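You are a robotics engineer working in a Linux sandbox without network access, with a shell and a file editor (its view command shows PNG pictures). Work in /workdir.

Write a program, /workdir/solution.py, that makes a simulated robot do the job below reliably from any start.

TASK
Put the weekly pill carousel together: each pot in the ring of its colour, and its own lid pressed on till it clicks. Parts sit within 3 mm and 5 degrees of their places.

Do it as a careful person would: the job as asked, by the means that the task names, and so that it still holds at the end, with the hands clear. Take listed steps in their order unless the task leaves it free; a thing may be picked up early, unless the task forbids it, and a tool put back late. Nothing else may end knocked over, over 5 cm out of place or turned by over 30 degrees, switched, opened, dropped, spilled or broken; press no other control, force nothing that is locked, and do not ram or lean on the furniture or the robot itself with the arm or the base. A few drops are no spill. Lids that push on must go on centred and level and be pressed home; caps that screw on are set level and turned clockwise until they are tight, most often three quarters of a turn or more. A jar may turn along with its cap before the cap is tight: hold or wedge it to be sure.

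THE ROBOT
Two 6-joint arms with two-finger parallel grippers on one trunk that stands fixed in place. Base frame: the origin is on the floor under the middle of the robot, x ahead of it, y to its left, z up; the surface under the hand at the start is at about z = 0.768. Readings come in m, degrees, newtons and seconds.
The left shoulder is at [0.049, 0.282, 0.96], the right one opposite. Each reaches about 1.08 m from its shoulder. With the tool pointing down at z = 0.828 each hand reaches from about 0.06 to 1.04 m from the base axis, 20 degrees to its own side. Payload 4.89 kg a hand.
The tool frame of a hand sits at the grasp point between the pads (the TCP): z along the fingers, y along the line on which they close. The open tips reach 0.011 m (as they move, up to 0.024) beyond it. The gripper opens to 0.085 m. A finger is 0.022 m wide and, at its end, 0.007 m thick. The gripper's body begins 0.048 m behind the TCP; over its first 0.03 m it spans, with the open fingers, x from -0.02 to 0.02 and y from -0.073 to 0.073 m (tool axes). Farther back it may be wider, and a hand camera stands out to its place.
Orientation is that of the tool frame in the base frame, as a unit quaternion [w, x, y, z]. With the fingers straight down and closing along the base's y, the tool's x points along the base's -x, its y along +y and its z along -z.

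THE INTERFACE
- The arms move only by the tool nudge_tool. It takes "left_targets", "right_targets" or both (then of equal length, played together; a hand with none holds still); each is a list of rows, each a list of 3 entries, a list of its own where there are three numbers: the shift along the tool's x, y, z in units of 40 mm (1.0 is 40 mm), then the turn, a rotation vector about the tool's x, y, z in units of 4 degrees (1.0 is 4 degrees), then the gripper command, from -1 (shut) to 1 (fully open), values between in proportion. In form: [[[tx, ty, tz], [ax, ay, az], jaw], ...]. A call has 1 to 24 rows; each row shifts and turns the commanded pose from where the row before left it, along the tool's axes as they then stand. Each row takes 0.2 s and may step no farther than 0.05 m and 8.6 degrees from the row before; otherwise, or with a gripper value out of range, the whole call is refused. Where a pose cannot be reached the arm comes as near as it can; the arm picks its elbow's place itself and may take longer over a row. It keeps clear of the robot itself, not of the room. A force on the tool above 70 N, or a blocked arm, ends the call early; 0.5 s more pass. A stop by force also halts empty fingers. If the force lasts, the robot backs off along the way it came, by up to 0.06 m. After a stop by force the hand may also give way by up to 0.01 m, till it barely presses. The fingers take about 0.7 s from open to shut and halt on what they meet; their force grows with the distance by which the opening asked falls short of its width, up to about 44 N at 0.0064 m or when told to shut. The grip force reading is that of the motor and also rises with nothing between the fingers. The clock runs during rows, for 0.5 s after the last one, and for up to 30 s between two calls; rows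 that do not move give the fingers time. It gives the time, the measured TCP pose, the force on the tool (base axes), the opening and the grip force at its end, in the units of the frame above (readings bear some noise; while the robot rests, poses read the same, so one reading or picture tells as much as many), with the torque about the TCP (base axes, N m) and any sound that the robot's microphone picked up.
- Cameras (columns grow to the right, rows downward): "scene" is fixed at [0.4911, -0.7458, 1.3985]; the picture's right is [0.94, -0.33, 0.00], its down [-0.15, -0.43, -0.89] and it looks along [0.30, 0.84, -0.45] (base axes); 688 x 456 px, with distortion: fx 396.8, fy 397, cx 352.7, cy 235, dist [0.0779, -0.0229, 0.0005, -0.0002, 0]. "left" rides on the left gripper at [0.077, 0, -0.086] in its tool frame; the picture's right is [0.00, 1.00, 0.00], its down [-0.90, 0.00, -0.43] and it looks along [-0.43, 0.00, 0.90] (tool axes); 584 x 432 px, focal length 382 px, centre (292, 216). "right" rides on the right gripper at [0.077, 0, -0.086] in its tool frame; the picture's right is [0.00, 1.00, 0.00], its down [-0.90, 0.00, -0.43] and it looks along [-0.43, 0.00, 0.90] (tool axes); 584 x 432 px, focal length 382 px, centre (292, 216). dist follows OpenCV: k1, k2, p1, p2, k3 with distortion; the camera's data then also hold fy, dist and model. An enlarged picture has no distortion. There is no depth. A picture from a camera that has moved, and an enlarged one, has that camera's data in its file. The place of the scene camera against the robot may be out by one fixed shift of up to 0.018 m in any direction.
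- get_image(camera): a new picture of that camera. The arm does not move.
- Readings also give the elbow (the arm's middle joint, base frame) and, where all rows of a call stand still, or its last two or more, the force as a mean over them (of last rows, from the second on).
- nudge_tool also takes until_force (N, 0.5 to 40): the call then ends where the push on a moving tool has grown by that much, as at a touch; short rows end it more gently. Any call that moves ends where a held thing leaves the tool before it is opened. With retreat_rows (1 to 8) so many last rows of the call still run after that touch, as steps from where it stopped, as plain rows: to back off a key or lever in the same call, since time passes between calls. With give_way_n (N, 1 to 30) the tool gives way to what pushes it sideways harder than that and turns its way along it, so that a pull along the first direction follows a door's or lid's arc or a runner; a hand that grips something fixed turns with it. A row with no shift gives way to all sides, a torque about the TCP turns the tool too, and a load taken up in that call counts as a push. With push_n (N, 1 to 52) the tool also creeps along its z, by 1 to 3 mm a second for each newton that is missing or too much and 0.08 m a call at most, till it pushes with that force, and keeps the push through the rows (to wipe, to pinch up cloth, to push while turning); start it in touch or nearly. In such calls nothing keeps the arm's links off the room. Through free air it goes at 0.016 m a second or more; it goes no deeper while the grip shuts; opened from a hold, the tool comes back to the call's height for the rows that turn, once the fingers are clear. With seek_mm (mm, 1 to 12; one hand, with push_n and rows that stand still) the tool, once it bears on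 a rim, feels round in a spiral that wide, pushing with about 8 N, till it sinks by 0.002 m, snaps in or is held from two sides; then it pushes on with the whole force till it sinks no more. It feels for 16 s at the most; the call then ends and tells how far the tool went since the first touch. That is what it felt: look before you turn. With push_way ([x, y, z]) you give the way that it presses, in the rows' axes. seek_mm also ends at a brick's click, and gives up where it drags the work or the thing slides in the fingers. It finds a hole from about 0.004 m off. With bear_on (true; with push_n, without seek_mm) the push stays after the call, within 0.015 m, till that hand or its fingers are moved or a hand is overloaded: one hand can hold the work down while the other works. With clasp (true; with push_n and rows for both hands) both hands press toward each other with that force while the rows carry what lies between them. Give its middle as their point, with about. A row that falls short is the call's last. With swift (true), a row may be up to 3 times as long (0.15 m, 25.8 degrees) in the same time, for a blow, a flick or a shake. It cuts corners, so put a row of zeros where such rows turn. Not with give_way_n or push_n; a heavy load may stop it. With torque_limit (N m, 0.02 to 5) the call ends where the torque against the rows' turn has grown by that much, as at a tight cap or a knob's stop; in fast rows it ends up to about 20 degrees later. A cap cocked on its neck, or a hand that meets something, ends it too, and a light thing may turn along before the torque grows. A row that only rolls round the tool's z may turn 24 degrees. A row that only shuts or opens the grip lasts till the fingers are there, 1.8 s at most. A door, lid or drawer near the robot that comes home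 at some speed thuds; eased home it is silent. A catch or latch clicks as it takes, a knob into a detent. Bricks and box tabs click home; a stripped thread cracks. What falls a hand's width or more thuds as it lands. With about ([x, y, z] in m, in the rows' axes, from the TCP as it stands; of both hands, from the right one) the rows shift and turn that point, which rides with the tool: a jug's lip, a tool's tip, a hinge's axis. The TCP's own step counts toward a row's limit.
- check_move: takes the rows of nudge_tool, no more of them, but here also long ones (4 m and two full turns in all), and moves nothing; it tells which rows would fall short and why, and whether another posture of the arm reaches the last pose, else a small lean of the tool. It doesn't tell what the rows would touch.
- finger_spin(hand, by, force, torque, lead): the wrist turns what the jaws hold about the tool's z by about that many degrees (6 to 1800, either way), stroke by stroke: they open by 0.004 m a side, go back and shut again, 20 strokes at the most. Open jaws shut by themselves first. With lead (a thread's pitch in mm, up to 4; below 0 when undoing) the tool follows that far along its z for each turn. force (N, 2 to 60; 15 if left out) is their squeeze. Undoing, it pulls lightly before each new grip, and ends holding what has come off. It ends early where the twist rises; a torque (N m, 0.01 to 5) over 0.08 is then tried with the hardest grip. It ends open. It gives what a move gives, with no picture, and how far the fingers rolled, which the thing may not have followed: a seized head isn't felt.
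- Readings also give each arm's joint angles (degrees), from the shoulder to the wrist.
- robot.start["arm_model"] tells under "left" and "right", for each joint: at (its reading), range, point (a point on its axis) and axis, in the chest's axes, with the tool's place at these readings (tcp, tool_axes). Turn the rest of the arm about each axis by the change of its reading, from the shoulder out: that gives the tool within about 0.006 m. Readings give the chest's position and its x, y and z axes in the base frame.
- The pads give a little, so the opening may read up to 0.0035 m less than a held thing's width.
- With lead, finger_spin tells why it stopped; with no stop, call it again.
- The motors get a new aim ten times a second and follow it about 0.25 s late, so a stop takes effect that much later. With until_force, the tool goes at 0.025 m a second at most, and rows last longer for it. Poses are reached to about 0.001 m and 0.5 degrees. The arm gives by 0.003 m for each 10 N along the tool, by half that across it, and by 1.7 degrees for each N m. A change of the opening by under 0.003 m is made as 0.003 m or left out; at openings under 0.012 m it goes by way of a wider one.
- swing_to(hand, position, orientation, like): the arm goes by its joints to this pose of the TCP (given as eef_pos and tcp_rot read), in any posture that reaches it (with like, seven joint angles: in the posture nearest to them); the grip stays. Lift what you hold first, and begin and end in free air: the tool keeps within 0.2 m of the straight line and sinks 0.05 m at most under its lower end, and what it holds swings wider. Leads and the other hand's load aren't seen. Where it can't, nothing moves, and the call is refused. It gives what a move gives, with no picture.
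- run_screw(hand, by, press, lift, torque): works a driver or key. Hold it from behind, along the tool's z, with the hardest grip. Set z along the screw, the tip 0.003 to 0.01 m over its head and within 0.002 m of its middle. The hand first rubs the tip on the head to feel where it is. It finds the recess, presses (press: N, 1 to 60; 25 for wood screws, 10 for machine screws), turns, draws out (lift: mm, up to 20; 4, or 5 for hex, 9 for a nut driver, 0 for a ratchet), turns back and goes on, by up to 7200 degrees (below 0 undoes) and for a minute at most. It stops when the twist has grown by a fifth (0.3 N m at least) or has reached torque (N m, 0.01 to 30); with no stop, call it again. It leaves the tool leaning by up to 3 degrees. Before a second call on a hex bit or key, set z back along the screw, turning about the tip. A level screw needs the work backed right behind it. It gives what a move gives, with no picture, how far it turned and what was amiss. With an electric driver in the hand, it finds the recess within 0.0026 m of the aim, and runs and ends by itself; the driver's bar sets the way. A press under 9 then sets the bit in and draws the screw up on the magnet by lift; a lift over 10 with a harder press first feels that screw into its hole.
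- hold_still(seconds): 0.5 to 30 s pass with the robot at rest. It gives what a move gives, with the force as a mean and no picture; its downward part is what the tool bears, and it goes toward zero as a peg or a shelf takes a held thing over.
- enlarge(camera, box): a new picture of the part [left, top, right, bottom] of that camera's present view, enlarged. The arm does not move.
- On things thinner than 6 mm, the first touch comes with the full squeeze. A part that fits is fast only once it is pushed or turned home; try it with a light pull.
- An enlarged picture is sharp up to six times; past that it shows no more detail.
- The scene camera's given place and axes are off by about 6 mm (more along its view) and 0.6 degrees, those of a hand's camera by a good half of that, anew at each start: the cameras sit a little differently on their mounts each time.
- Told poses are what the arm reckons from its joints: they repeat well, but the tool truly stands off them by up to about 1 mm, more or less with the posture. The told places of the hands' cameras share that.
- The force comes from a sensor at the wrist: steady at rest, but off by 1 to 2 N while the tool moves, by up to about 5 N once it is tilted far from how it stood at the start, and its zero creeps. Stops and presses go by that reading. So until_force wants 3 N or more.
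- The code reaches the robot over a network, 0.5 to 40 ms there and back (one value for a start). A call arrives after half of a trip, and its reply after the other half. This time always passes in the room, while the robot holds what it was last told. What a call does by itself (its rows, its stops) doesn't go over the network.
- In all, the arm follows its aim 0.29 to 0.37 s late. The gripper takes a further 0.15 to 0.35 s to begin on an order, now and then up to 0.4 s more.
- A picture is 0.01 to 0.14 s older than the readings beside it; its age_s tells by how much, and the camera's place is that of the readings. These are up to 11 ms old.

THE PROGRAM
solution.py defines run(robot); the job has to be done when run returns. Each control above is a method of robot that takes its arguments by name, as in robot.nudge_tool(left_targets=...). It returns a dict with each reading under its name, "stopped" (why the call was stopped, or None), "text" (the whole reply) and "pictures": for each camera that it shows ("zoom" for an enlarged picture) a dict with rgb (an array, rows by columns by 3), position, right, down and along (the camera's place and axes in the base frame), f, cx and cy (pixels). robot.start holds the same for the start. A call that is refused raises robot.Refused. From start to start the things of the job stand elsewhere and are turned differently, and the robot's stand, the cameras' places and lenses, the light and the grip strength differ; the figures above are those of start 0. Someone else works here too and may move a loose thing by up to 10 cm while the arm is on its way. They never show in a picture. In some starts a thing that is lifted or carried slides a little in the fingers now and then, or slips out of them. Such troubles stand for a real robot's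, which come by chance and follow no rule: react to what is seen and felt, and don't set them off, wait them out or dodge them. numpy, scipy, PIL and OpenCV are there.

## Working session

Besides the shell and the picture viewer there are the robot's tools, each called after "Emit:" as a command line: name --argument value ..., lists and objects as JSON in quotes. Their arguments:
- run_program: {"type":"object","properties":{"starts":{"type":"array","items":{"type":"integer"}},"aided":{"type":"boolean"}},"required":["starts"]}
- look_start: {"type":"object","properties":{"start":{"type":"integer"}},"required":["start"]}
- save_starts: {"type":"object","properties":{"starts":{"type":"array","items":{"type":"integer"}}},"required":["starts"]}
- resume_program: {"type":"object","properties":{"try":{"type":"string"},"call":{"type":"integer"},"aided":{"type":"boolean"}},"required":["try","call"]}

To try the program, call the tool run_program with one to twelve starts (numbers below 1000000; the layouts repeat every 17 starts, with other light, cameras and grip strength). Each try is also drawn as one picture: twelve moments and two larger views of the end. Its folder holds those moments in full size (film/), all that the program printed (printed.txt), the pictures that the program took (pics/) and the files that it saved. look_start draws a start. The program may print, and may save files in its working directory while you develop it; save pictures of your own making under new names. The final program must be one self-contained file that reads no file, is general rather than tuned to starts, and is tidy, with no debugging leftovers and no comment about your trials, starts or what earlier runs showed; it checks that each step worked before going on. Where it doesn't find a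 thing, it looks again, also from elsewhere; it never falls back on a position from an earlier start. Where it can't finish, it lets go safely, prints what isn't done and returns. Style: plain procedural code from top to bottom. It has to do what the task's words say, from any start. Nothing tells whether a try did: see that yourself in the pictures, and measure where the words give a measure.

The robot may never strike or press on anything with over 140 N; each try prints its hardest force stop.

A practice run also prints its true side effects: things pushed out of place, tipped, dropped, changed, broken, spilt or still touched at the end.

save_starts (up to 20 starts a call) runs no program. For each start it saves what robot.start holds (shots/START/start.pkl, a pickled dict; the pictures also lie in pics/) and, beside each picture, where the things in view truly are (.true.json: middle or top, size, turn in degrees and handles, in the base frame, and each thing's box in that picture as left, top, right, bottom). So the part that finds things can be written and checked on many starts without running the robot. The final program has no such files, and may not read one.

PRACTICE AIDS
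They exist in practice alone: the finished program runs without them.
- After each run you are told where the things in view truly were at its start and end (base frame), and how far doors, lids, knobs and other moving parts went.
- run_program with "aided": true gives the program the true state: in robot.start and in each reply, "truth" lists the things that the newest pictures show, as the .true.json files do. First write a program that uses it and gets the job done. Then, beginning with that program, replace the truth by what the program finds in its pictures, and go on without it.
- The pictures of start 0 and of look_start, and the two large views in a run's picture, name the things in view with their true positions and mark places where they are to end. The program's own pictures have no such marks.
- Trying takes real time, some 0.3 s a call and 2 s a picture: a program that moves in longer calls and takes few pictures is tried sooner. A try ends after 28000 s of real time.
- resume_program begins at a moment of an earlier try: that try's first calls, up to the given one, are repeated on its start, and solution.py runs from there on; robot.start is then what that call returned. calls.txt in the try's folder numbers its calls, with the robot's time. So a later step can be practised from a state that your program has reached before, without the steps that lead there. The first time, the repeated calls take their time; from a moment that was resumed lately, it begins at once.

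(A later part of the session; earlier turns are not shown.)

View /workdir/tmp/sc0.png

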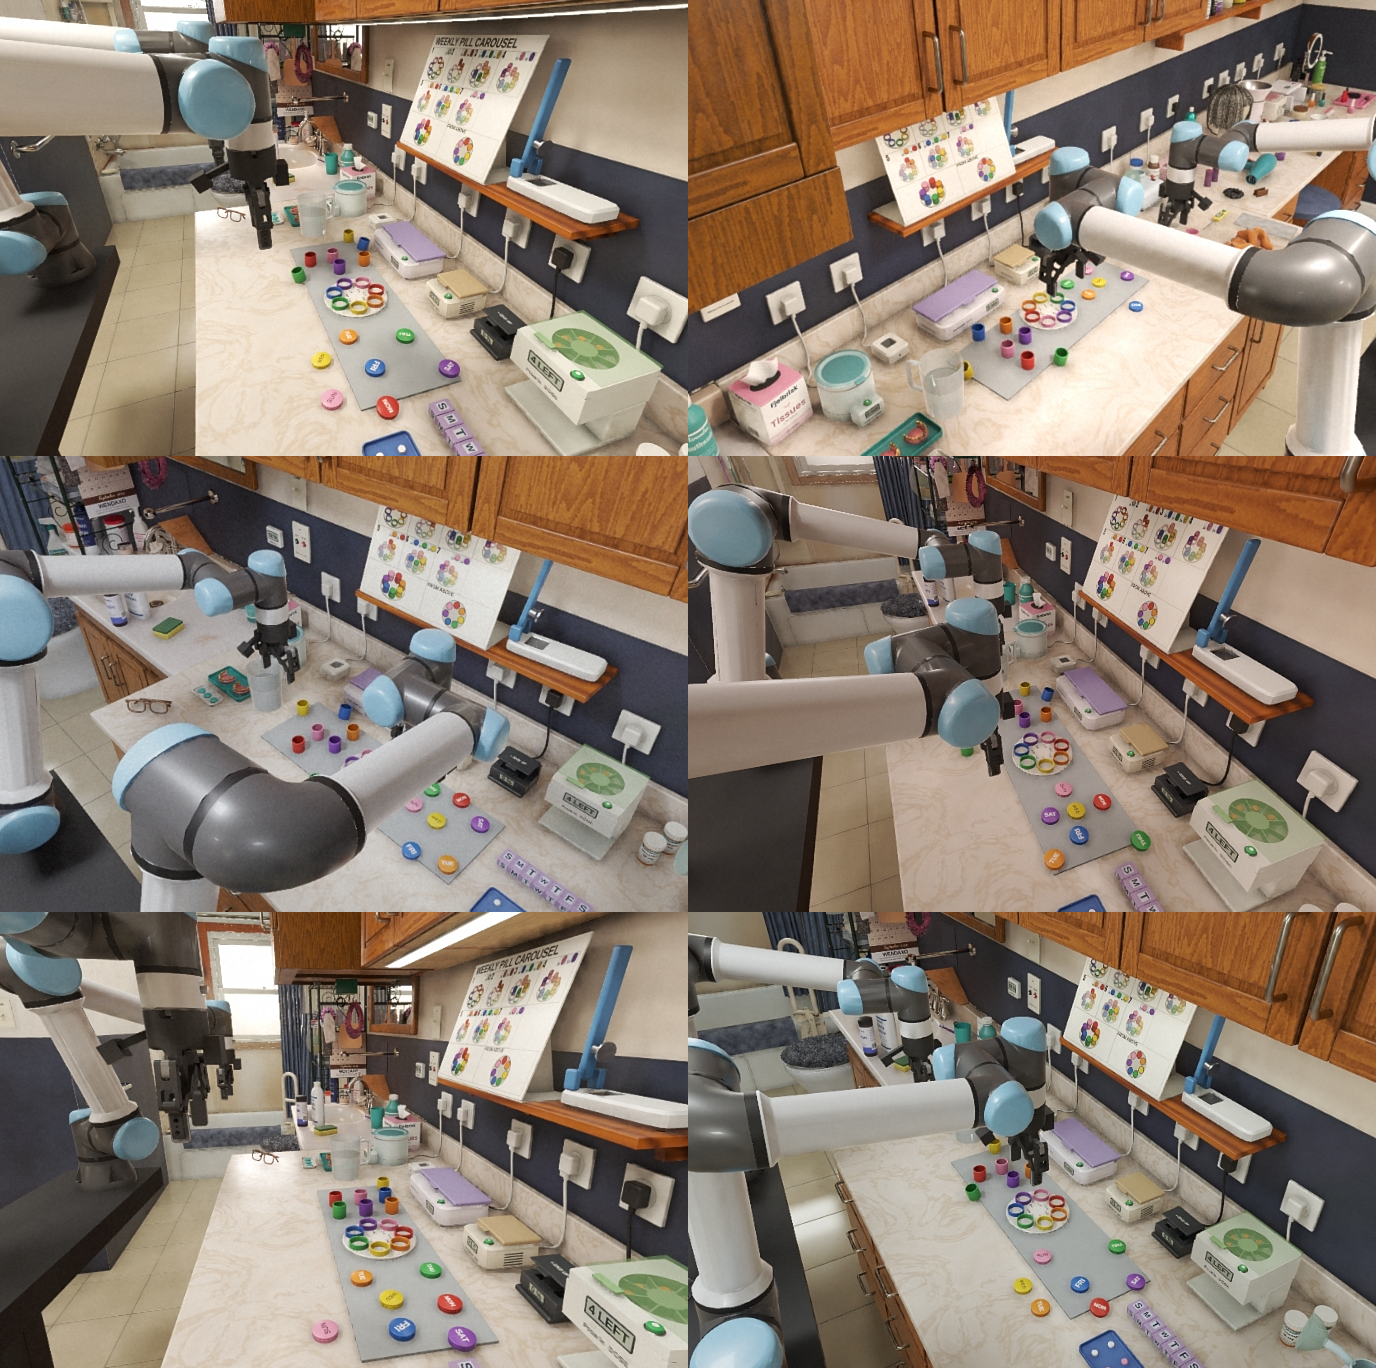

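View /workdir/tmp/sc1.png

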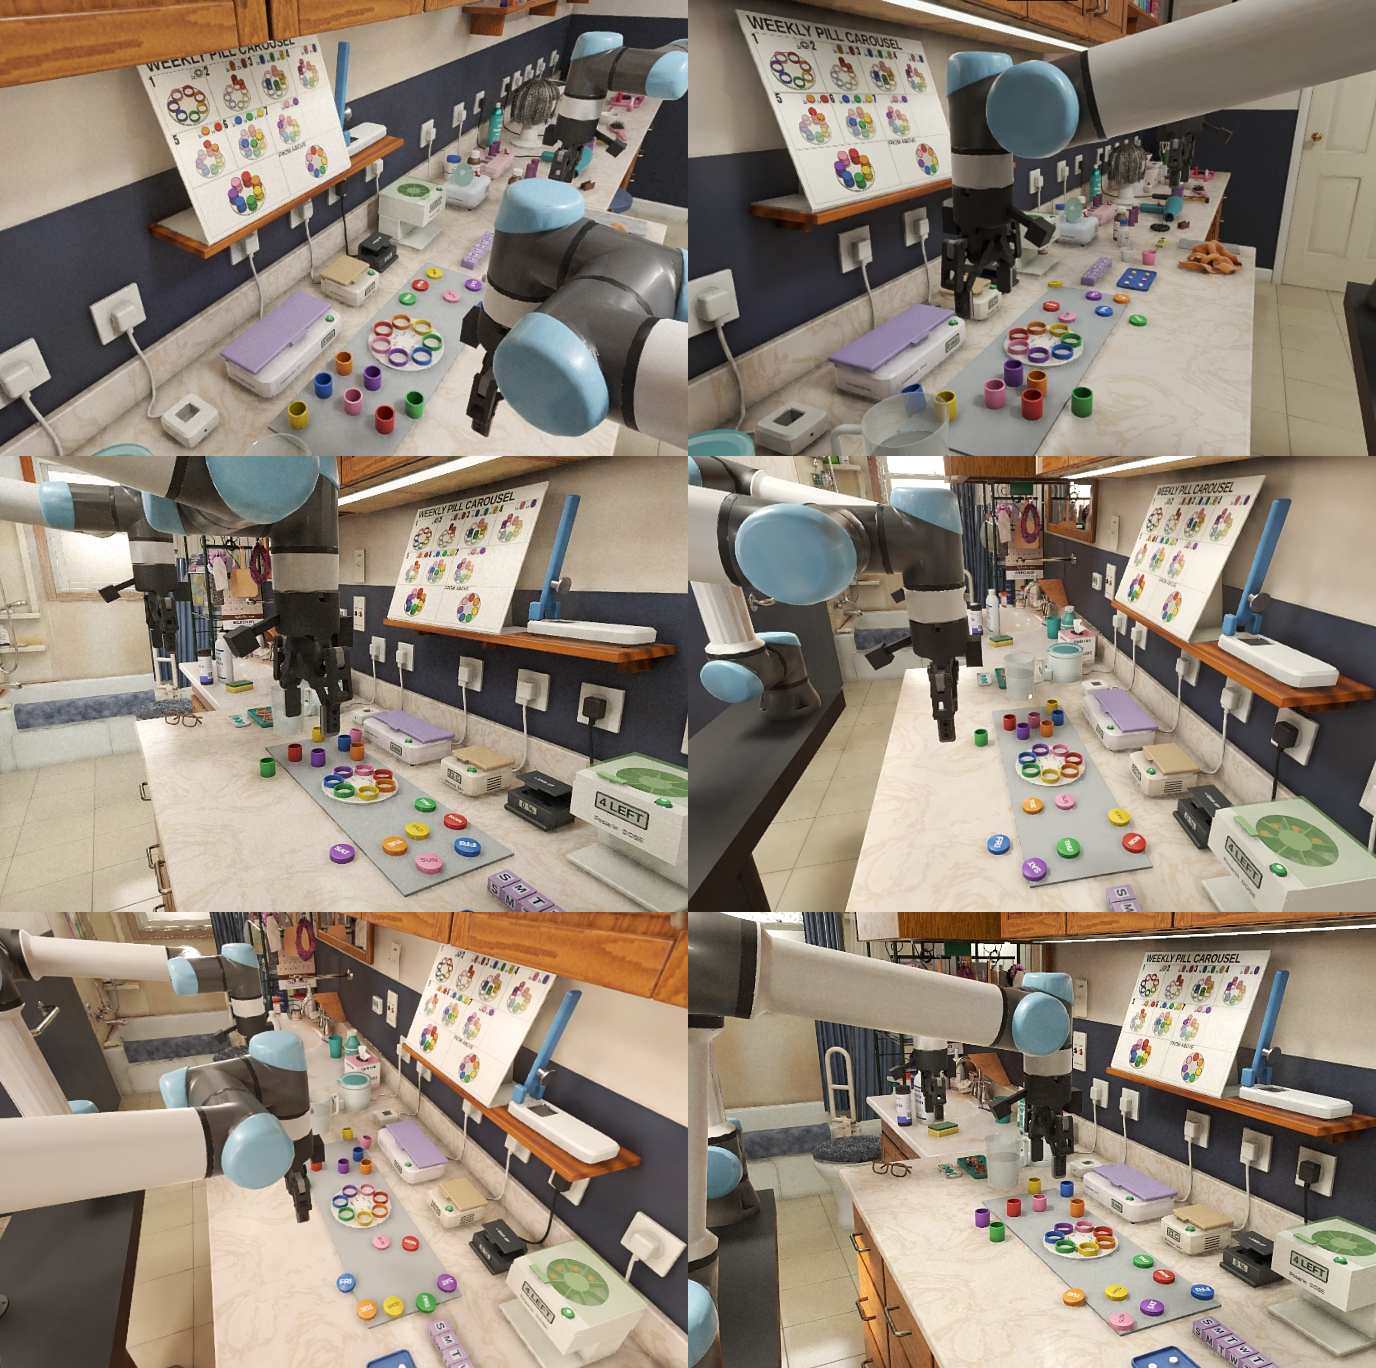

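View /workdir/tmp/sc2.png

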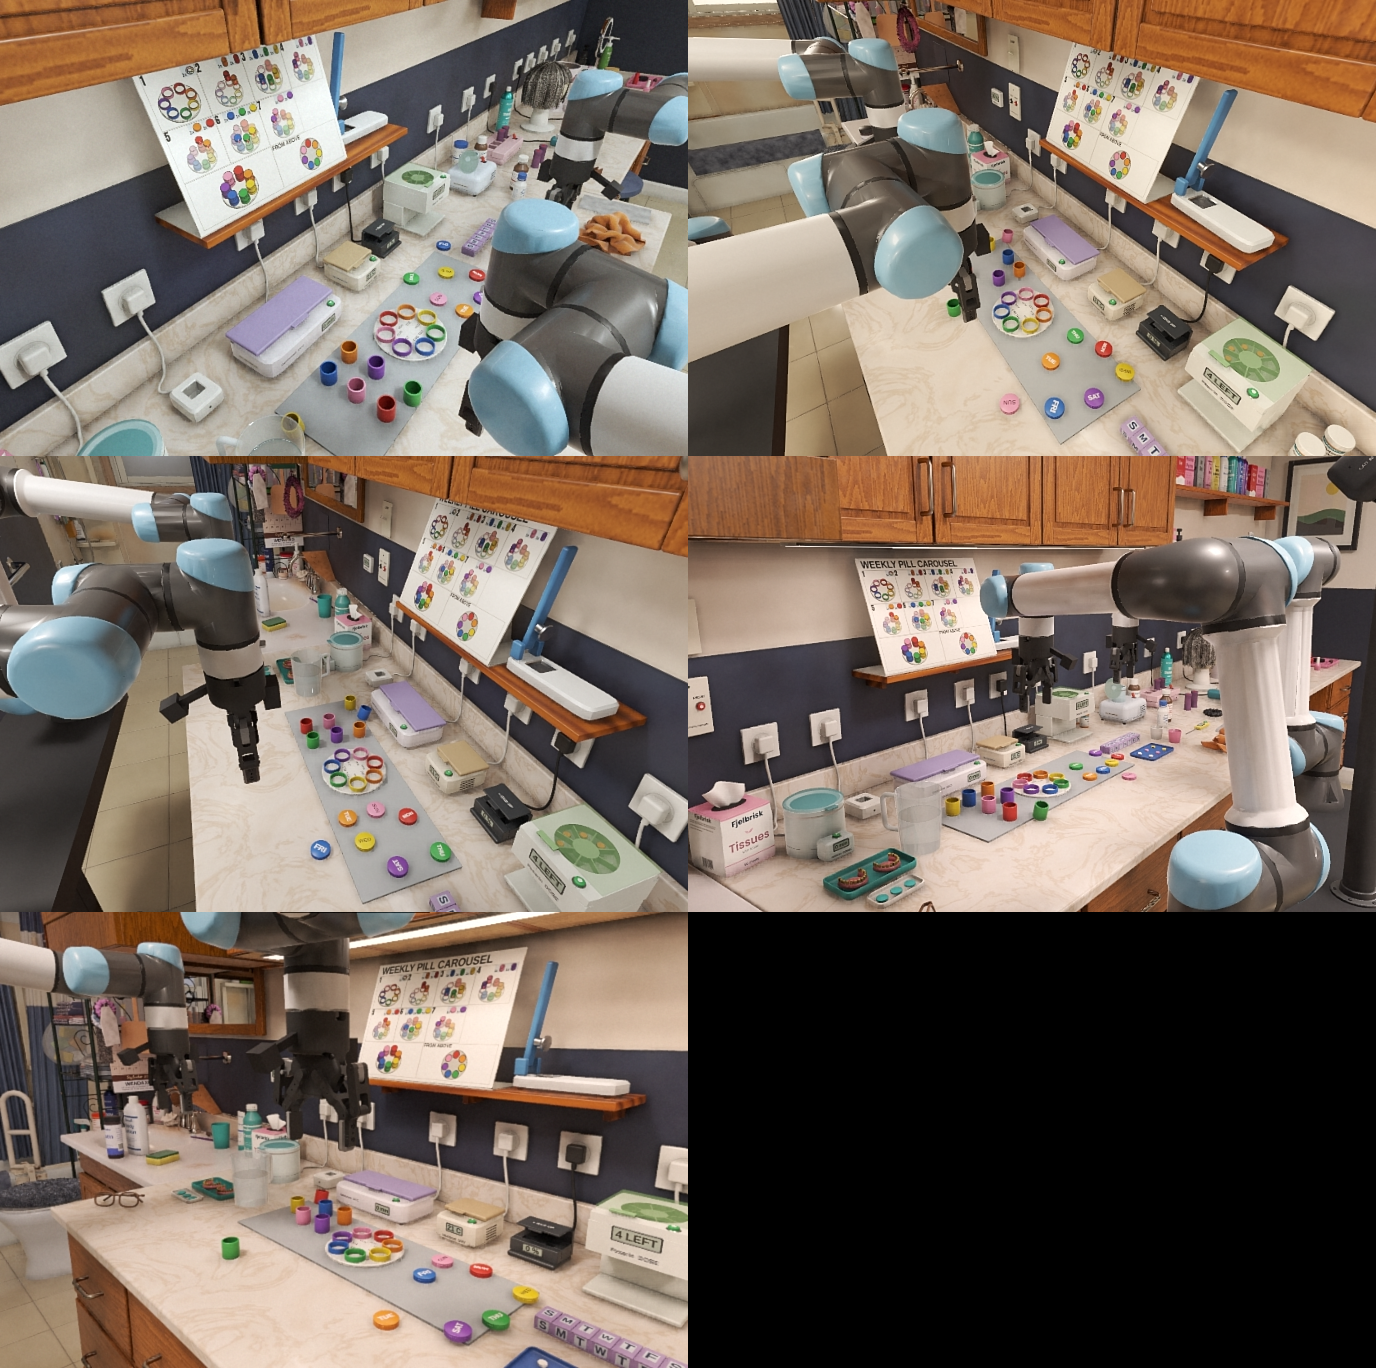

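```bash
cd /workdir; python3 -c "
import json,pickle
for i in range(17):
    T={}
    for c in ('scene','left','right'):
        for t in json.load(open(f'shots/{i}/pics/000_{c}.true.json'))['things']: T[t['name']]=t
    s=pickle.load(open(f'shots/{i}/start.pkl','rb'))
    print('==',i,s['left_eef_pos'],s['right_eef_pos'],s['pictures']['scene']['position'], s['chest position'])
    for n,t in T.items(): print('  ',n[:14].ljust(14),t['centre'],t['size'],t['yaw'],t['tilt'],t['foot_top_z'])
"
```

```text
== 0 [0.5019, 0.2501, 1.1192] [0.5476, -0.1173, 1.0956] [ 0.4911 -0.7458  1.3985] [-0.0, 0.0002, 0.9598]
   pill carousel  [0.789, 0.059, 0.783] [0.168, 0.168, 0.02] -90.0 0 [0.773, 0.793]
   red pill pot   [0.719, 0.269, 0.791] [0.036, 0.036, 0.036] -90.0 0 [0.773, 0.809]
   orange pill po [0.874, 0.218, 0.791] [0.036, 0.036, 0.036] 174.0 0 [0.773, 0.809]
   yellow pill po [0.88, 0.379, 0.791] [0.036, 0.036, 0.036] 105.0 0 [0.773, 0.809]
   green pill pot [0.667, 0.199, 0.789] [0.036, 0.036, 0.036] -3.0 14 [0.767, 0.811]
   blue pill pot  [0.908, 0.313, 0.79] [0.036, 0.036, 0.036] -38.0 17 [0.765, 0.814]
   purple pill po [0.789, 0.199, 0.791] [0.036, 0.036, 0.036] -90.0 0 [0.773, 0.809]
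   pink pill pot  [0.789, 0.269, 0.791] [0.036, 0.036, 0.036] -90.0 0 [0.773, 0.809]
   red pot lid    [0.728, -0.285, 0.776] [0.042, 0.042, 0.01] 100.0 10 [0.767, 0.786]
   orange pot lid [0.72, -0.081, 0.779] [0.042, 0.042, 0.01] -90.0 0 [0.773, 0.784]
   yellow pot lid [0.643, -0.126, 0.773] [0.042, 0.042, 0.01] 53.0 0 [0.767, 0.778]
   green pot lid  [0.845, -0.122, 0.779] [0.042, 0.042, 0.01] 151.0 0 [0.773, 0.784]
   blue pot lid   [0.742, -0.189, 0.779] [0.042, 0.042, 0.01] -135.0 0 [0.773, 0.784]
   purple pot lid [0.887, -0.241, 0.779] [0.042, 0.042, 0.01] 26.0 0 [0.773, 0.784]
   pink pot lid   [0.636, -0.23, 0.773] [0.042, 0.042, 0.01] 42.0 0 [0.767, 0.778]
   tablet         [0.678, -0.367, 0.774] [0.013, 0.013, 0.005] 0.0 0 [0.771, 0.777]
== 1 [0.6244, 0.3083, 1.1164] [0.6775, -0.2156, 1.015] [-0.0893  1.1385  1.8638] [0.0001, 0.0, 0.9599]
   pill carousel  [0.887, 0.079, 0.78] [0.168, 0.168, 0.02] -9.0 0 [0.77, 0.79]
   red pill pot   [0.775, 0.281, 0.788] [0.036, 0.036, 0.036] -87.0 0 [0.77, 0.806]
   orange pill po [0.919, 0.219, 0.788] [0.036, 0.036, 0.036] -87.0 0 [0.77, 0.806]
   yellow pill po [0.867, 0.414, 0.786] [0.036, 0.036, 0.036] -76.0 20 [0.762, 0.81]
   green pill pot [0.724, 0.211, 0.785] [0.036, 0.036, 0.036] 9.0 12 [0.763, 0.807]
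   blue pill pot  [0.953, 0.291, 0.788] [0.036, 0.036, 0.036] 113.0 0 [0.77, 0.806]
   purple pill po [0.849, 0.215, 0.788] [0.036, 0.036, 0.036] -87.0 0 [0.77, 0.806]
   pink pill pot  [0.845, 0.285, 0.788] [0.036, 0.036, 0.036] -87.0 0 [0.77, 0.806]
   red pot lid    [0.983, -0.231, 0.774] [0.042, 0.042, 0.01] -128.0 15 [0.762, 0.787]
   orange pot lid [0.852, -0.062, 0.775] [0.042, 0.042, 0.01] -170.0 0 [0.77, 0.78]
   yellow pot lid [0.87, -0.134, 0.775] [0.042, 0.042, 0.01] -87.0 0 [0.77, 0.78]
   green pot lid  [0.935, -0.06, 0.775] [0.042, 0.042, 0.01] -87.0 0 [0.77, 0.78]
   blue pot lid   [0.719, -0.118, 0.769] [0.042, 0.042, 0.01] 47.0 0 [0.764, 0.774]
   purple pot lid [0.827, -0.222, 0.775] [0.042, 0.042, 0.01] -82.0 0 [0.77, 0.78]
   pink pot lid   [0.942, -0.161, 0.775] [0.042, 0.042, 0.01] -104.0 0 [0.77, 0.78]
   tablet         [0.769, -0.355, 0.77] [0.013, 0.013, 0.005] 3.0 0 [0.768, 0.773]
== 2 [0.6396, 0.2286, 1.0342] [0.6499, -0.2183, 1.0291] [ 1.5000e-03 -6.8690e-01  1.8122e+00] [-0.0001, 0.0001, 0.9601]
   pill carousel  [0.741, -0.001, 0.777] [0.168, 0.168, 0.02] -89.0 0 [0.767, 0.787]
   red pill pot   [0.668, 0.208, 0.785] [0.036, 0.036, 0.036] -89.0 0 [0.767, 0.803]
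   orange pill po [0.809, 0.14, 0.785] [0.036, 0.036, 0.036] -89.0 0 [0.767, 0.803]
   yellow pill po [0.777, 0.321, 0.785] [0.036, 0.036, 0.036] 37.0 0 [0.767, 0.803]
   green pill pot [0.612, 0.071, 0.782] [0.036, 0.036, 0.036] -13.0 11 [0.76, 0.803]
   blue pill pot  [0.855, 0.222, 0.783] [0.036, 0.036, 0.036] -38.0 19 [0.758, 0.809]
   purple pill po [0.739, 0.139, 0.785] [0.036, 0.036, 0.036] -89.0 0 [0.767, 0.803]
   pink pill pot  [0.738, 0.209, 0.785] [0.036, 0.036, 0.036] -89.0 0 [0.767, 0.803]
   red pot lid    [0.838, -0.212, 0.772] [0.042, 0.042, 0.01] -15.0 0 [0.767, 0.777]
   orange pot lid [0.668, -0.303, 0.772] [0.042, 0.042, 0.01] -51.0 0 [0.767, 0.777]
   yellow pot lid [0.744, -0.211, 0.772] [0.042, 0.042, 0.01] -89.0 0 [0.767, 0.777]
   green pot lid  [0.813, -0.14, 0.772] [0.042, 0.042, 0.01] -89.0 0 [0.767, 0.777]
   blue pot lid   [0.638, -0.224, 0.772] [0.042, 0.042, 0.01] -103.0 0 [0.767, 0.777]
   purple pot lid [0.81, -0.288, 0.772] [0.042, 0.042, 0.01] -152.0 0 [0.767, 0.777]
   pink pot lid   [0.743, -0.141, 0.772] [0.042, 0.042, 0.01] -89.0 0 [0.767, 0.777]
   water jug      [0.753, 0.443, 0.828] [0.151, 0.104, 0.135] 21.0 0 [0.761, 0.896]
== 3 [0.675, 0.2811, 1.0127] [0.5414, -0.1457, 1.0217] [ 0.436  -0.6967  1.5442] [0.0001, 0.0, 0.9601]
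   pill carousel  [0.733, 0.055, 0.782] [0.168, 0.168, 0.02] -89.0 0 [0.772, 0.792]
   red pill pot   [0.66, 0.264, 0.79] [0.036, 0.036, 0.036] -89.0 0 [0.772, 0.808]
   orange pill po [0.801, 0.196, 0.79] [0.036, 0.036, 0.036] -89.0 0 [0.772, 0.808]
   yellow pill po [0.787, 0.35, 0.79] [0.036, 0.036, 0.036] 4.0 0 [0.772, 0.808]
   green pill pot [0.542, 0.145, 0.784] [0.036, 0.036, 0.036] 146.0 0 [0.766, 0.802]
   blue pill pot  [0.847, 0.295, 0.789] [0.036, 0.036, 0.036] -115.0 20 [0.764, 0.814]
   purple pill po [0.731, 0.195, 0.79] [0.036, 0.036, 0.036] -89.0 0 [0.772, 0.808]
   pink pill pot  [0.73, 0.265, 0.79] [0.036, 0.036, 0.036] -89.0 0 [0.772, 0.808]
   red pot lid    [0.805, -0.154, 0.777] [0.042, 0.042, 0.01] -89.0 0 [0.772, 0.783]
   orange pot lid [0.639, -0.249, 0.777] [0.042, 0.042, 0.01] 35.0 0 [0.772, 0.783]
   yellow pot lid [0.735, -0.155, 0.777] [0.042, 0.042, 0.01] -89.0 0 [0.772, 0.783]
   green pot lid  [0.833, -0.275, 0.776] [0.042, 0.042, 0.01] 96.0 12 [0.765, 0.786]
   blue pot lid   [0.713, -0.216, 0.777] [0.042, 0.042, 0.01] 91.0 0 [0.772, 0.783]
   purple pot lid [0.673, -0.146, 0.777] [0.042, 0.042, 0.01] -16.0 0 [0.772, 0.783]
   pink pot lid   [0.734, -0.085, 0.777] [0.042, 0.042, 0.01] -89.0 0 [0.772, 0.783]
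   water jug      [0.747, 0.498, 0.834] [0.151, 0.104, 0.135] 21.0 0 [0.766, 0.901]
== 4 [0.382, 0.6272, 1.025] [0.5103, -0.2319, 1.1191] [ 0.6817 -0.8227  1.2391] [0.0001, 0.0001, 0.96]
   pill carousel  [0.816, 0.029, 0.786] [0.168, 0.168, 0.02] -85.0 0 [0.776, 0.796]
   red pill pot   [0.726, 0.231, 0.794] [0.036, 0.036, 0.036] -85.0 0 [0.776, 0.812]
   orange pill po [0.872, 0.175, 0.794] [0.036, 0.036, 0.036] -85.0 0 [0.776, 0.812]
   yellow pill po [0.873, 0.326, 0.794] [0.036, 0.036, 0.036] 1.0 0 [0.776, 0.812]
   green pill pot [0.733, 0.162, 0.794] [0.036, 0.036, 0.036] -85.0 0 [0.776, 0.812]
   blue pill pot  [0.866, 0.245, 0.794] [0.036, 0.036, 0.036] -85.0 0 [0.776, 0.812]
   purple pill po [0.803, 0.168, 0.794] [0.036, 0.036, 0.036] -85.0 0 [0.776, 0.812]
   pink pill pot  [0.796, 0.238, 0.794] [0.036, 0.036, 0.036] -85.0 0 [0.776, 0.812]
   red pot lid    [0.904, -0.206, 0.781] [0.042, 0.042, 0.01] -79.0 0 [0.776, 0.786]
   orange pot lid [0.759, -0.117, 0.781] [0.042, 0.042, 0.01] -85.0 0 [0.776, 0.786]
   yellow pot lid [0.805, -0.185, 0.781] [0.042, 0.042, 0.01] -138.0 0 [0.776, 0.786]
   green pot lid  [0.899, -0.104, 0.781] [0.042, 0.042, 0.01] -85.0 0 [0.776, 0.786]
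   blue pot lid   [0.809, -0.259, 0.781] [0.042, 0.042, 0.01] -146.0 0 [0.776, 0.786]
   purple pot lid [0.897, -0.287, 0.781] [0.042, 0.042, 0.01] -79.0 0 [0.776, 0.786]
   pink pot lid   [0.686, -0.244, 0.775] [0.042, 0.042, 0.01] 110.0 0 [0.77, 0.78]
   folded glasses [0.492, 0.661, 0.79] [0.138, 0.05, 0.041] -45.0 0 [0.77, 0.811]
== 5 [0.5395, 0.1529, 1.0713] [0.601, -0.3004, 1.1011] [ 0.21   -1.0908  1.7521] [-0.0001, -0.0001, 0.9599]
   pill carousel  [0.737, -0.097, 0.782] [0.168, 0.168, 0.02] -87.0 0 [0.772, 0.792]
   red pill pot   [0.657, 0.11, 0.79] [0.036, 0.036, 0.036] -87.0 0 [0.772, 0.808]
   orange pill po [0.795, 0.057, 0.79] [0.036, 0.036, 0.036] -142.0 0 [0.772, 0.808]
   yellow pill po [0.752, 0.218, 0.79] [0.036, 0.036, 0.036] 174.0 0 [0.772, 0.808]
   green pill pot [0.61, 0.043, 0.788] [0.036, 0.036, 0.036] -92.0 16 [0.766, 0.811]
   blue pill pot  [0.848, 0.188, 0.788] [0.036, 0.036, 0.036] 128.0 13 [0.765, 0.811]
   purple pill po [0.73, 0.043, 0.79] [0.036, 0.036, 0.036] -87.0 0 [0.772, 0.808]
   pink pill pot  [0.727, 0.113, 0.79] [0.036, 0.036, 0.036] -87.0 0 [0.772, 0.808]
   red pot lid    [0.711, -0.437, 0.776] [0.042, 0.042, 0.01] 135.0 12 [0.765, 0.787]
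   orange pot lid [0.598, -0.376, 0.772] [0.042, 0.042, 0.01] -102.0 0 [0.766, 0.777]
   yellow pot lid [0.591, -0.304, 0.772] [0.042, 0.042, 0.01] -100.0 0 [0.766, 0.777]
   green pot lid  [0.849, -0.301, 0.778] [0.042, 0.042, 0.01] 168.0 0 [0.772, 0.783]
   blue pot lid   [0.706, -0.363, 0.778] [0.042, 0.042, 0.01] 25.0 0 [0.772, 0.783]
   purple pot lid [0.823, -0.414, 0.778] [0.042, 0.042, 0.01] 19.0 0 [0.772, 0.783]
   pink pot lid   [0.671, -0.248, 0.778] [0.042, 0.042, 0.01] -14.0 0 [0.772, 0.783]
   water jug      [0.736, 0.347, 0.834] [0.151, 0.104, 0.135] 23.0 0 [0.766, 0.902]
== 6 [0.5207, 0.2067, 1.0319] [0.6242, -0.3735, 1.0979] [0.4181 0.6594 1.5136] [0.0001, -0.0, 0.9601]
   pill carousel  [0.796, -0.051, 0.788] [0.168, 0.168, 0.02] -87.0 0 [0.778, 0.798]
   red pill pot   [0.716, 0.155, 0.796] [0.036, 0.036, 0.036] -87.0 0 [0.778, 0.814]
   orange pill po [0.859, 0.092, 0.796] [0.036, 0.036, 0.036] -87.0 0 [0.778, 0.814]
   yellow pill po [0.848, 0.243, 0.796] [0.036, 0.036, 0.036] -168.0 0 [0.778, 0.814]
   green pill pot [0.69, 0.094, 0.796] [0.036, 0.036, 0.036] -82.0 0 [0.778, 0.814]
   blue pill pot  [0.856, 0.162, 0.796] [0.036, 0.036, 0.036] -87.0 0 [0.778, 0.814]
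   purple pill po [0.789, 0.089, 0.796] [0.036, 0.036, 0.036] -87.0 0 [0.778, 0.814]
   pink pill pot  [0.786, 0.159, 0.796] [0.036, 0.036, 0.036] -87.0 0 [0.778, 0.814]
   red pot lid    [0.876, -0.257, 0.783] [0.042, 0.042, 0.01] -87.0 0 [0.778, 0.788]
   orange pot lid [0.699, -0.355, 0.782] [0.042, 0.042, 0.01] 166.0 16 [0.77, 0.795]
   yellow pot lid [0.873, -0.326, 0.783] [0.042, 0.042, 0.01] -51.0 0 [0.778, 0.788]
   green pot lid  [0.873, -0.187, 0.783] [0.042, 0.042, 0.01] -87.0 0 [0.778, 0.788]
   blue pot lid   [0.702, -0.279, 0.783] [0.042, 0.042, 0.01] -142.0 0 [0.778, 0.788]
   purple pot lid [0.767, -0.342, 0.783] [0.042, 0.042, 0.01] 97.0 0 [0.778, 0.788]
   pink pot lid   [0.79, -0.264, 0.783] [0.042, 0.042, 0.01] -25.0 0 [0.778, 0.788]
   tablet         [0.683, -0.478, 0.778] [0.013, 0.013, 0.005] 3.0 0 [0.776, 0.781]
== 7 [0.6515, 0.4484, 1.0304] [0.5398, -0.1495, 1.1042] [0.326  0.9168 1.2801] [-0.0002, 0.0001, 0.9598]
   pill carousel  [0.733, 0.126, 0.784] [0.168, 0.168, 0.02] -86.0 0 [0.774, 0.794]
   red pill pot   [0.647, 0.33, 0.792] [0.036, 0.036, 0.036] -86.0 0 [0.774, 0.81]
   orange pill po [0.667, 0.277, 0.792] [0.036, 0.036, 0.036] 16.0 0 [0.774, 0.81]
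   yellow pill po [0.77, 0.402, 0.792] [0.036, 0.036, 0.036] 9.0 0 [0.774, 0.81]
   green pill pot [0.58, 0.277, 0.786] [0.036, 0.036, 0.036] -98.0 0 [0.768, 0.804]
   blue pill pot  [0.832, 0.408, 0.79] [0.036, 0.036, 0.036] 63.0 15 [0.766, 0.814]
   purple pill po [0.722, 0.266, 0.792] [0.036, 0.036, 0.036] -86.0 0 [0.774, 0.81]
   pink pill pot  [0.716, 0.336, 0.792] [0.036, 0.036, 0.036] -86.0 0 [0.774, 0.81]
   red pot lid    [0.803, -0.05, 0.78] [0.042, 0.042, 0.01] 180.0 0 [0.774, 0.785]
   orange pot lid [0.666, -0.18, 0.78] [0.042, 0.042, 0.01] 152.0 0 [0.774, 0.785]
   yellow pot lid [0.863, -0.191, 0.778] [0.042, 0.042, 0.01] 154.0 11 [0.767, 0.788]
   green pot lid  [0.595, -0.092, 0.774] [0.042, 0.042, 0.01] 142.0 0 [0.768, 0.779]
   blue pot lid   [0.679, -0.089, 0.78] [0.042, 0.042, 0.01] -86.0 0 [0.774, 0.785]
   purple pot lid [0.736, -0.162, 0.78] [0.042, 0.042, 0.01] 76.0 0 [0.774, 0.785]
   pink pot lid   [0.743, -0.013, 0.78] [0.042, 0.042, 0.01] -86.0 0 [0.774, 0.785]
   water jug      [0.718, 0.57, 0.836] [0.151, 0.104, 0.135] 24.0 0 [0.768, 0.904]
== 8 [0.5424, 0.1415, 1.0847] [0.594, -0.3349, 1.0511] [ 0.3267 -0.7876  1.2121] [-0.0002, -0.0001, 0.9598]
   pill carousel  [0.87, -0.061, 0.779] [0.168, 0.168, 0.02] -97.0 0 [0.769, 0.789]
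   red pill pot   [0.825, 0.156, 0.787] [0.036, 0.036, 0.036] -97.0 0 [0.769, 0.805]
   orange pill po [0.956, 0.07, 0.787] [0.036, 0.036, 0.036] -97.0 0 [0.769, 0.805]
   yellow pill po [0.943, 0.239, 0.787] [0.036, 0.036, 0.036] -23.0 0 [0.769, 0.805]
   green pill pot [0.737, 0.127, 0.781] [0.036, 0.036, 0.036] 2.0 0 [0.763, 0.799]
   blue pill pot  [0.964, 0.14, 0.787] [0.036, 0.036, 0.036] -97.0 0 [0.769, 0.805]
   purple pill po [0.856, 0.095, 0.787] [0.036, 0.036, 0.036] -69.0 0 [0.769, 0.805]
   pink pill pot  [1.022, 0.172, 0.784] [0.036, 0.036, 0.036] 85.0 13 [0.763, 0.806]
   red pot lid    [0.925, -0.285, 0.774] [0.042, 0.042, 0.01] 92.0 0 [0.769, 0.779]
   orange pot lid [0.782, -0.281, 0.774] [0.042, 0.042, 0.01] 177.0 0 [0.769, 0.779]
   yellow pot lid [0.845, -0.269, 0.774] [0.042, 0.042, 0.01] -97.0 0 [0.769, 0.779]
   green pot lid  [0.923, -0.208, 0.774] [0.042, 0.042, 0.01] -97.0 0 [0.769, 0.779]
   blue pot lid   [0.88, -0.352, 0.774] [0.042, 0.042, 0.01] 131.0 0 [0.769, 0.779]
   purple pot lid [0.703, -0.24, 0.768] [0.042, 0.042, 0.01] -75.0 0 [0.763, 0.773]
   pink pot lid   [0.796, -0.347, 0.774] [0.042, 0.042, 0.01] -35.0 0 [0.769, 0.779]
   tablet         [0.707, -0.469, 0.77] [0.013, 0.013, 0.005] -7.0 0 [0.767, 0.772]
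== 9 [0.5208, 0.207, 1.0655] [0.567, -0.2547, 1.0765] [ 0.6089 -0.8292  1.3601] [-0.0002, 0.0001, 0.96]
   pill carousel  [0.769, 0.034, 0.789] [0.168, 0.168, 0.02] -87.0 0 [0.779, 0.799]
   red pill pot   [0.687, 0.24, 0.797] [0.036, 0.036, 0.036] -87.0 0 [0.779, 0.815]
   orange pill po [0.785, 0.188, 0.797] [0.036, 0.036, 0.036] -167.0 0 [0.779, 0.815]
   yellow pill po [0.822, 0.32, 0.797] [0.036, 0.036, 0.036] -41.0 0 [0.779, 0.815]
   green pill pot [0.605, 0.176, 0.791] [0.036, 0.036, 0.036] 39.0 0 [0.773, 0.809]
   blue pill pot  [0.827, 0.248, 0.797] [0.036, 0.036, 0.036] -87.0 0 [0.779, 0.815]
   purple pill po [0.719, 0.183, 0.797] [0.036, 0.036, 0.036] -84.0 0 [0.779, 0.815]
   pink pill pot  [0.757, 0.244, 0.797] [0.036, 0.036, 0.036] -87.0 0 [0.779, 0.815]
   red pot lid    [0.88, -0.238, 0.784] [0.042, 0.042, 0.01] -149.0 0 [0.779, 0.79]
   orange pot lid [0.707, -0.11, 0.784] [0.042, 0.042, 0.01] -87.0 0 [0.779, 0.79]
   yellow pot lid [0.874, -0.168, 0.784] [0.042, 0.042, 0.01] 100.0 0 [0.779, 0.79]
   green pot lid  [0.757, -0.234, 0.784] [0.042, 0.042, 0.01] -85.0 0 [0.779, 0.79]
   blue pot lid   [0.632, -0.2, 0.778] [0.042, 0.042, 0.01] -106.0 0 [0.773, 0.784]
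   purple pot lid [0.689, -0.273, 0.784] [0.042, 0.042, 0.01] 118.0 0 [0.779, 0.79]
   pink pot lid   [0.777, -0.106, 0.784] [0.042, 0.042, 0.01] -87.0 0 [0.779, 0.79]
   tablet         [0.68, -0.397, 0.78] [0.013, 0.013, 0.005] 3.0 0 [0.777, 0.783]
== 10 [0.5481, 0.3295, 1.0966] [0.5336, -0.1716, 1.0554] [ 0.4641 -0.684   1.5344] [-0.0, 0.0001, 0.96]
   pill carousel  [0.74, 0.04, 0.789] [0.168, 0.168, 0.02] -90.0 0 [0.779, 0.799]
   red pill pot   [0.669, 0.249, 0.797] [0.036, 0.036, 0.036] -90.0 0 [0.779, 0.815]
   orange pill po [0.809, 0.18, 0.797] [0.036, 0.036, 0.036] -90.0 0 [0.779, 0.815]
   yellow pill po [0.817, 0.378, 0.795] [0.036, 0.036, 0.036] 86.0 18 [0.772, 0.818]
   green pill pot [0.611, 0.176, 0.793] [0.036, 0.036, 0.036] -25.0 11 [0.771, 0.816]
   blue pill pot  [0.809, 0.25, 0.797] [0.036, 0.036, 0.036] -90.0 0 [0.779, 0.815]
   purple pill po [0.745, 0.208, 0.797] [0.036, 0.036, 0.036] -85.0 0 [0.779, 0.815]
   pink pill pot  [0.858, 0.309, 0.795] [0.036, 0.036, 0.036] -83.0 17 [0.772, 0.818]
   red pot lid    [0.807, -0.128, 0.784] [0.042, 0.042, 0.01] -41.0 0 [0.779, 0.789]
   orange pot lid [0.64, -0.256, 0.784] [0.042, 0.042, 0.01] -179.0 0 [0.779, 0.789]
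   yellow pot lid [0.696, -0.269, 0.784] [0.042, 0.042, 0.01] 3.0 0 [0.779, 0.789]
   green pot lid  [0.765, -0.283, 0.784] [0.042, 0.042, 0.01] 78.0 0 [0.779, 0.789]
   blue pot lid   [0.621, -0.179, 0.782] [0.042, 0.042, 0.01] -23.0 12 [0.771, 0.793]
   purple pot lid [0.832, -0.256, 0.784] [0.042, 0.042, 0.01] -179.0 0 [0.779, 0.789]
   pink pot lid   [0.74, -0.1, 0.784] [0.042, 0.042, 0.01] -90.0 0 [0.779, 0.789]
   tablet         [0.622, -0.383, 0.779] [0.013, 0.013, 0.005] 0.0 0 [0.777, 0.782]
== 11 [0.5315, 0.2868, 1.0296] [0.5954, -0.239, 1.0596] [ 0.2053 -1.1208  1.3726] [-0.0001, -0.0002, 0.9601]
   pill carousel  [0.782, 0.002, 0.781] [0.168, 0.168, 0.02] -87.0 0 [0.771, 0.791]
   red pill pot   [0.7, 0.208, 0.789] [0.036, 0.036, 0.036] -87.0 0 [0.771, 0.807]
   orange pill po [0.844, 0.146, 0.789] [0.036, 0.036, 0.036] -87.0 0 [0.771, 0.807]
   yellow pill po [0.805, 0.329, 0.789] [0.036, 0.036, 0.036] 95.0 0 [0.771, 0.807]
   green pill pot [0.621, 0.104, 0.783] [0.036, 0.036, 0.036] -32.0 0 [0.765, 0.801]
   blue pill pot  [0.876, 0.274, 0.789] [0.036, 0.036, 0.036] -34.0 0 [0.771, 0.807]
   purple pill po [0.614, 0.192, 0.783] [0.036, 0.036, 0.036] 57.0 0 [0.765, 0.801]
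   pink pill pot  [0.77, 0.212, 0.789] [0.036, 0.036, 0.036] -87.0 0 [0.771, 0.807]
   red pot lid    [0.864, -0.204, 0.776] [0.042, 0.042, 0.01] -87.0 0 [0.771, 0.781]
   orange pot lid [0.667, -0.202, 0.774] [0.042, 0.042, 0.01] 126.0 10 [0.763, 0.784]
   yellow pot lid [0.745, -0.222, 0.776] [0.042, 0.042, 0.01] 27.0 0 [0.771, 0.781]
   green pot lid  [0.86, -0.134, 0.776] [0.042, 0.042, 0.01] -87.0 0 [0.771, 0.781]
   blue pot lid   [0.898, -0.28, 0.776] [0.042, 0.042, 0.01] 165.0 0 [0.771, 0.781]
   purple pot lid [0.78, -0.29, 0.776] [0.042, 0.042, 0.01] 41.0 0 [0.771, 0.781]
   pink pot lid   [0.707, -0.308, 0.776] [0.042, 0.042, 0.01] 56.0 0 [0.771, 0.781]
   water jug      [0.777, 0.446, 0.832] [0.151, 0.104, 0.135] 23.0 0 [0.765, 0.9]
== 12 [0.5673, 0.203, 1.0194] [0.6818, -0.2827, 1.0358] [0.4494 0.6204 1.5509] [0.0001, 0.0001, 0.9601]
   pill carousel  [0.855, -0.031, 0.784] [0.168, 0.168, 0.02] -84.0 0 [0.774, 0.794]
   red pill pot   [0.764, 0.171, 0.792] [0.036, 0.036, 0.036] -84.0 0 [0.774, 0.81]
   orange pill po [0.91, 0.116, 0.792] [0.036, 0.036, 0.036] -84.0 0 [0.774, 0.81]
   yellow pill po [0.87, 0.312, 0.79] [0.036, 0.036, 0.036] -82.0 17 [0.767, 0.812]
   green pill pot [0.747, 0.11, 0.792] [0.036, 0.036, 0.036] 162.0 0 [0.774, 0.81]
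   blue pill pot  [0.903, 0.185, 0.792] [0.036, 0.036, 0.036] -84.0 0 [0.774, 0.81]
   purple pill po [0.84, 0.109, 0.792] [0.036, 0.036, 0.036] -84.0 0 [0.774, 0.81]
   pink pill pot  [0.833, 0.178, 0.792] [0.036, 0.036, 0.036] -84.0 0 [0.774, 0.81]
   red pot lid    [0.846, -0.321, 0.779] [0.042, 0.042, 0.01] -6.0 0 [0.774, 0.784]
   orange pot lid [0.799, -0.177, 0.779] [0.042, 0.042, 0.01] -84.0 0 [0.774, 0.784]
   yellow pot lid [0.913, -0.275, 0.779] [0.042, 0.042, 0.01] 23.0 0 [0.774, 0.784]
   green pot lid  [0.967, -0.192, 0.779] [0.042, 0.042, 0.01] 122.0 0 [0.774, 0.784]
   blue pot lid   [0.993, -0.388, 0.773] [0.042, 0.042, 0.01] -150.0 0 [0.768, 0.778]
   purple pot lid [0.79, -0.247, 0.779] [0.042, 0.042, 0.01] 141.0 0 [0.774, 0.784]
   pink pot lid   [0.869, -0.17, 0.779] [0.042, 0.042, 0.01] -84.0 0 [0.774, 0.784]
   tablet         [0.785, -0.465, 0.774] [0.013, 0.013, 0.005] 6.0 0 [0.772, 0.777]
== 13 [0.5207, 0.2076, 1.127] [0.5317, -0.1778, 1.1141] [ 0.4408 -0.6415  1.5669] [-0.0001, -0.0003, 0.9601]
   pill carousel  [0.727, 0.02, 0.79] [0.168, 0.168, 0.02] -84.0 0 [0.78, 0.8]
   red pill pot   [0.635, 0.221, 0.798] [0.036, 0.036, 0.036] -84.0 0 [0.78, 0.816]
   orange pill po [0.781, 0.166, 0.798] [0.036, 0.036, 0.036] -84.0 0 [0.78, 0.816]
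   yellow pill po [0.745, 0.324, 0.798] [0.036, 0.036, 0.036] 61.0 0 [0.78, 0.816]
   green pill pot [0.564, 0.11, 0.792] [0.036, 0.036, 0.036] 109.0 0 [0.774, 0.81]
   blue pill pot  [0.774, 0.236, 0.798] [0.036, 0.036, 0.036] -84.0 0 [0.78, 0.816]
   purple pill po [0.712, 0.159, 0.798] [0.036, 0.036, 0.036] -84.0 0 [0.78, 0.816]
   pink pill pot  [0.816, 0.342, 0.796] [0.036, 0.036, 0.036] -70.0 13 [0.773, 0.818]
   red pot lid    [0.854, -0.176, 0.786] [0.042, 0.042, 0.01] -142.0 0 [0.78, 0.791]
   orange pot lid [0.721, -0.15, 0.786] [0.042, 0.042, 0.01] -66.0 0 [0.78, 0.791]
   yellow pot lid [0.861, -0.25, 0.786] [0.042, 0.042, 0.01] 139.0 0 [0.78, 0.791]
   green pot lid  [0.812, -0.112, 0.786] [0.042, 0.042, 0.01] -84.0 0 [0.78, 0.791]
   blue pot lid   [0.675, -0.254, 0.786] [0.042, 0.042, 0.01] -137.0 0 [0.78, 0.791]
   purple pot lid [0.763, -0.272, 0.786] [0.042, 0.042, 0.01] -10.0 0 [0.78, 0.791]
   pink pot lid   [0.595, -0.2, 0.78] [0.042, 0.042, 0.01] 156.0 0 [0.774, 0.785]
   water jug      [0.698, 0.462, 0.842] [0.151, 0.104, 0.135] 26.0 0 [0.774, 0.91]
== 14 [0.529, 0.1847, 1.1005] [0.5224, -0.3272, 1.1143] [ 0.5315 -0.8103  1.5108] [0.0002, 0.0001, 0.9601]
   pill carousel  [0.776, -0.061, 0.779] [0.168, 0.168, 0.02] -87.0 0 [0.769, 0.789]
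   red pill pot   [0.694, 0.144, 0.787] [0.036, 0.036, 0.036] -87.0 0 [0.769, 0.805]
   orange pill po [0.838, 0.083, 0.787] [0.036, 0.036, 0.036] -87.0 0 [0.769, 0.805]
   yellow pill po [0.854, 0.226, 0.787] [0.036, 0.036, 0.036] -70.0 0 [0.769, 0.805]
   green pill pot [0.698, 0.075, 0.787] [0.036, 0.036, 0.036] -87.0 0 [0.769, 0.805]
   blue pill pot  [0.88, 0.162, 0.786] [0.036, 0.036, 0.036] -134.0 20 [0.76, 0.812]
   purple pill po [0.768, 0.079, 0.787] [0.036, 0.036, 0.036] -87.0 0 [0.769, 0.805]
   pink pill pot  [0.764, 0.149, 0.787] [0.036, 0.036, 0.036] -87.0 0 [0.769, 0.805]
   red pot lid    [0.848, -0.24, 0.775] [0.042, 0.042, 0.01] 12.0 0 [0.769, 0.78]
   orange pot lid [0.714, -0.205, 0.775] [0.042, 0.042, 0.01] -87.0 0 [0.769, 0.78]
   yellow pot lid [0.732, -0.276, 0.775] [0.042, 0.042, 0.01] -6.0 0 [0.769, 0.78]
   green pot lid  [0.875, -0.345, 0.775] [0.042, 0.042, 0.01] -98.0 0 [0.769, 0.78]
   blue pot lid   [0.637, -0.263, 0.769] [0.042, 0.042, 0.01] -44.0 0 [0.763, 0.774]
   purple pot lid [0.776, -0.351, 0.775] [0.042, 0.042, 0.01] 99.0 0 [0.769, 0.78]
   pink pot lid   [0.784, -0.201, 0.775] [0.042, 0.042, 0.01] -87.0 0 [0.769, 0.78]
   water jug      [0.769, 0.382, 0.831] [0.151, 0.104, 0.135] 23.0 0 [0.763, 0.899]
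== 15 [0.5539, 0.0859, 1.0931] [0.5848, -0.44, 1.0567] [-0.1507  1.1964  1.4029] [-0.0, -0.0001, 0.9602]
   pill carousel  [0.71, -0.181, 0.786] [0.168, 0.168, 0.02] -96.0 0 [0.776, 0.796]
   red pill pot   [0.663, 0.035, 0.794] [0.036, 0.036, 0.036] -96.0 0 [0.776, 0.812]
   orange pill po [0.795, -0.05, 0.794] [0.036, 0.036, 0.036] -96.0 0 [0.776, 0.812]
   yellow pill po [0.802, 0.085, 0.794] [0.036, 0.036, 0.036] 173.0 0 [0.776, 0.812]
   green pill pot [0.605, -0.015, 0.792] [0.036, 0.036, 0.036] 172.0 14 [0.77, 0.814]
   blue pill pot  [0.803, 0.02, 0.794] [0.036, 0.036, 0.036] -96.0 0 [0.776, 0.812]
   purple pill po [0.725, -0.042, 0.794] [0.036, 0.036, 0.036] -96.0 0 [0.776, 0.812]
   pink pill pot  [0.733, 0.027, 0.794] [0.036, 0.036, 0.036] -96.0 0 [0.776, 0.812]
   red pot lid    [0.639, -0.531, 0.776] [0.042, 0.042, 0.01] -13.0 0 [0.77, 0.781]
   orange pot lid [0.625, -0.313, 0.782] [0.042, 0.042, 0.01] -96.0 0 [0.776, 0.787]
   yellow pot lid [0.622, -0.453, 0.782] [0.042, 0.042, 0.01] -138.0 0 [0.776, 0.787]
   green pot lid  [0.7, -0.367, 0.782] [0.042, 0.042, 0.01] -104.0 0 [0.776, 0.787]
   blue pot lid   [0.617, -0.382, 0.782] [0.042, 0.042, 0.01] -96.0 0 [0.776, 0.787]
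   purple pot lid [0.708, -0.512, 0.782] [0.042, 0.042, 0.01] 82.0 0 [0.776, 0.787]
   pink pot lid   [0.536, -0.389, 0.776] [0.042, 0.042, 0.01] -103.0 0 [0.77, 0.781]Traceback (most recent call last):
  File "<string>", line 9, in <module>
    for n,t in T.items(): print('  ',n[:14].ljust(14),t['centre'],t['size'],t['yaw'],t['tilt'],t['foot_top_z'])
                                                                  ~^^^^^^^^
KeyError: 'size'
```

```bash
cd /workdir; cat > solution.py <<'EOF'
import numpy as np, pickle
from scipy.spatial.transform import Rotation as Rot
def pose(r,h):
    q=r[h+'_tcp_rot']; return np.array(r[h+'_eef_pos']), Rot.from_quat([q[1],q[2],q[3],q[0]]).as_matrix()
def rows(p0,R0,p1,R1,jaw):
    rv=Rot.from_matrix(R0.T@R1).as_rotvec()
    n=int(max(1,np.ceil(np.linalg.norm(p1-p0)/0.04),np.ceil(np.degrees(np.linalg.norm(rv))/8)))
    out=[];R=R0
    for i in range(n):
        out.append([list(R.T@(p1-p0)/n/0.04),list(np.degrees(rv)/n/4),jaw]); R=R@Rot.from_rotvec(rv/n).as_matrix()
    return out
D=np.diag([-1.,1,-1])
def run(robot):
    r=robot.start
    print(r['truth'])
    z=robot.enlarge(camera='scene',box=[40,0,280,220])
    print(z.keys(), z['text'], {k:v for k,v in z['pictures']['zoom'].items() if k!='rgb'})
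    robot.enlarge(camera='scene',box=[120,120,270,210])
    b=np.array([0.733,0.126,0.784])
    p,R=pose(r,'right')
    R1=D@Rot.from_euler('y',25.5,degrees=True).as_matrix()
    p1=b+[0,0,0.24]-R1@np.array([0.077,0,-0.086])
    print(robot.check_move(right_targets=rows(p,R,p1,R1,1)))
    r=robot.nudge_tool(right_targets=rows(p,R,p1,R1,1))
    print(r.keys(),r['pictures'].keys(),r['text'])
    z=robot.get_image(camera='right')
    print(z.keys(),z['text'])
    robot.enlarge(camera='right',box=[146,70,438,362])
    p,R=pose(r,'right')
    p1=b+[0,0,0.06]
    r=robot.nudge_tool(right_targets=rows(p,R,p1,D,1))
    z=robot.get_image(camera='right')
    p,R=pose(r,'right')
    r=robot.nudge_tool(right_targets=rows(p,R,np.array([0.743,-0.013,0.83]),D,1))
    z=robot.get_image(camera='right')
    p,R=pose(r,'left')
    r=robot.nudge_tool(left_targets=rows(p,R,np.array([0.716,0.336,0.87]),D,1))
    z=robot.get_image(camera='left')
    print(robot.hold_still(seconds=0.5))
EOF
```

```text
(no output)
```

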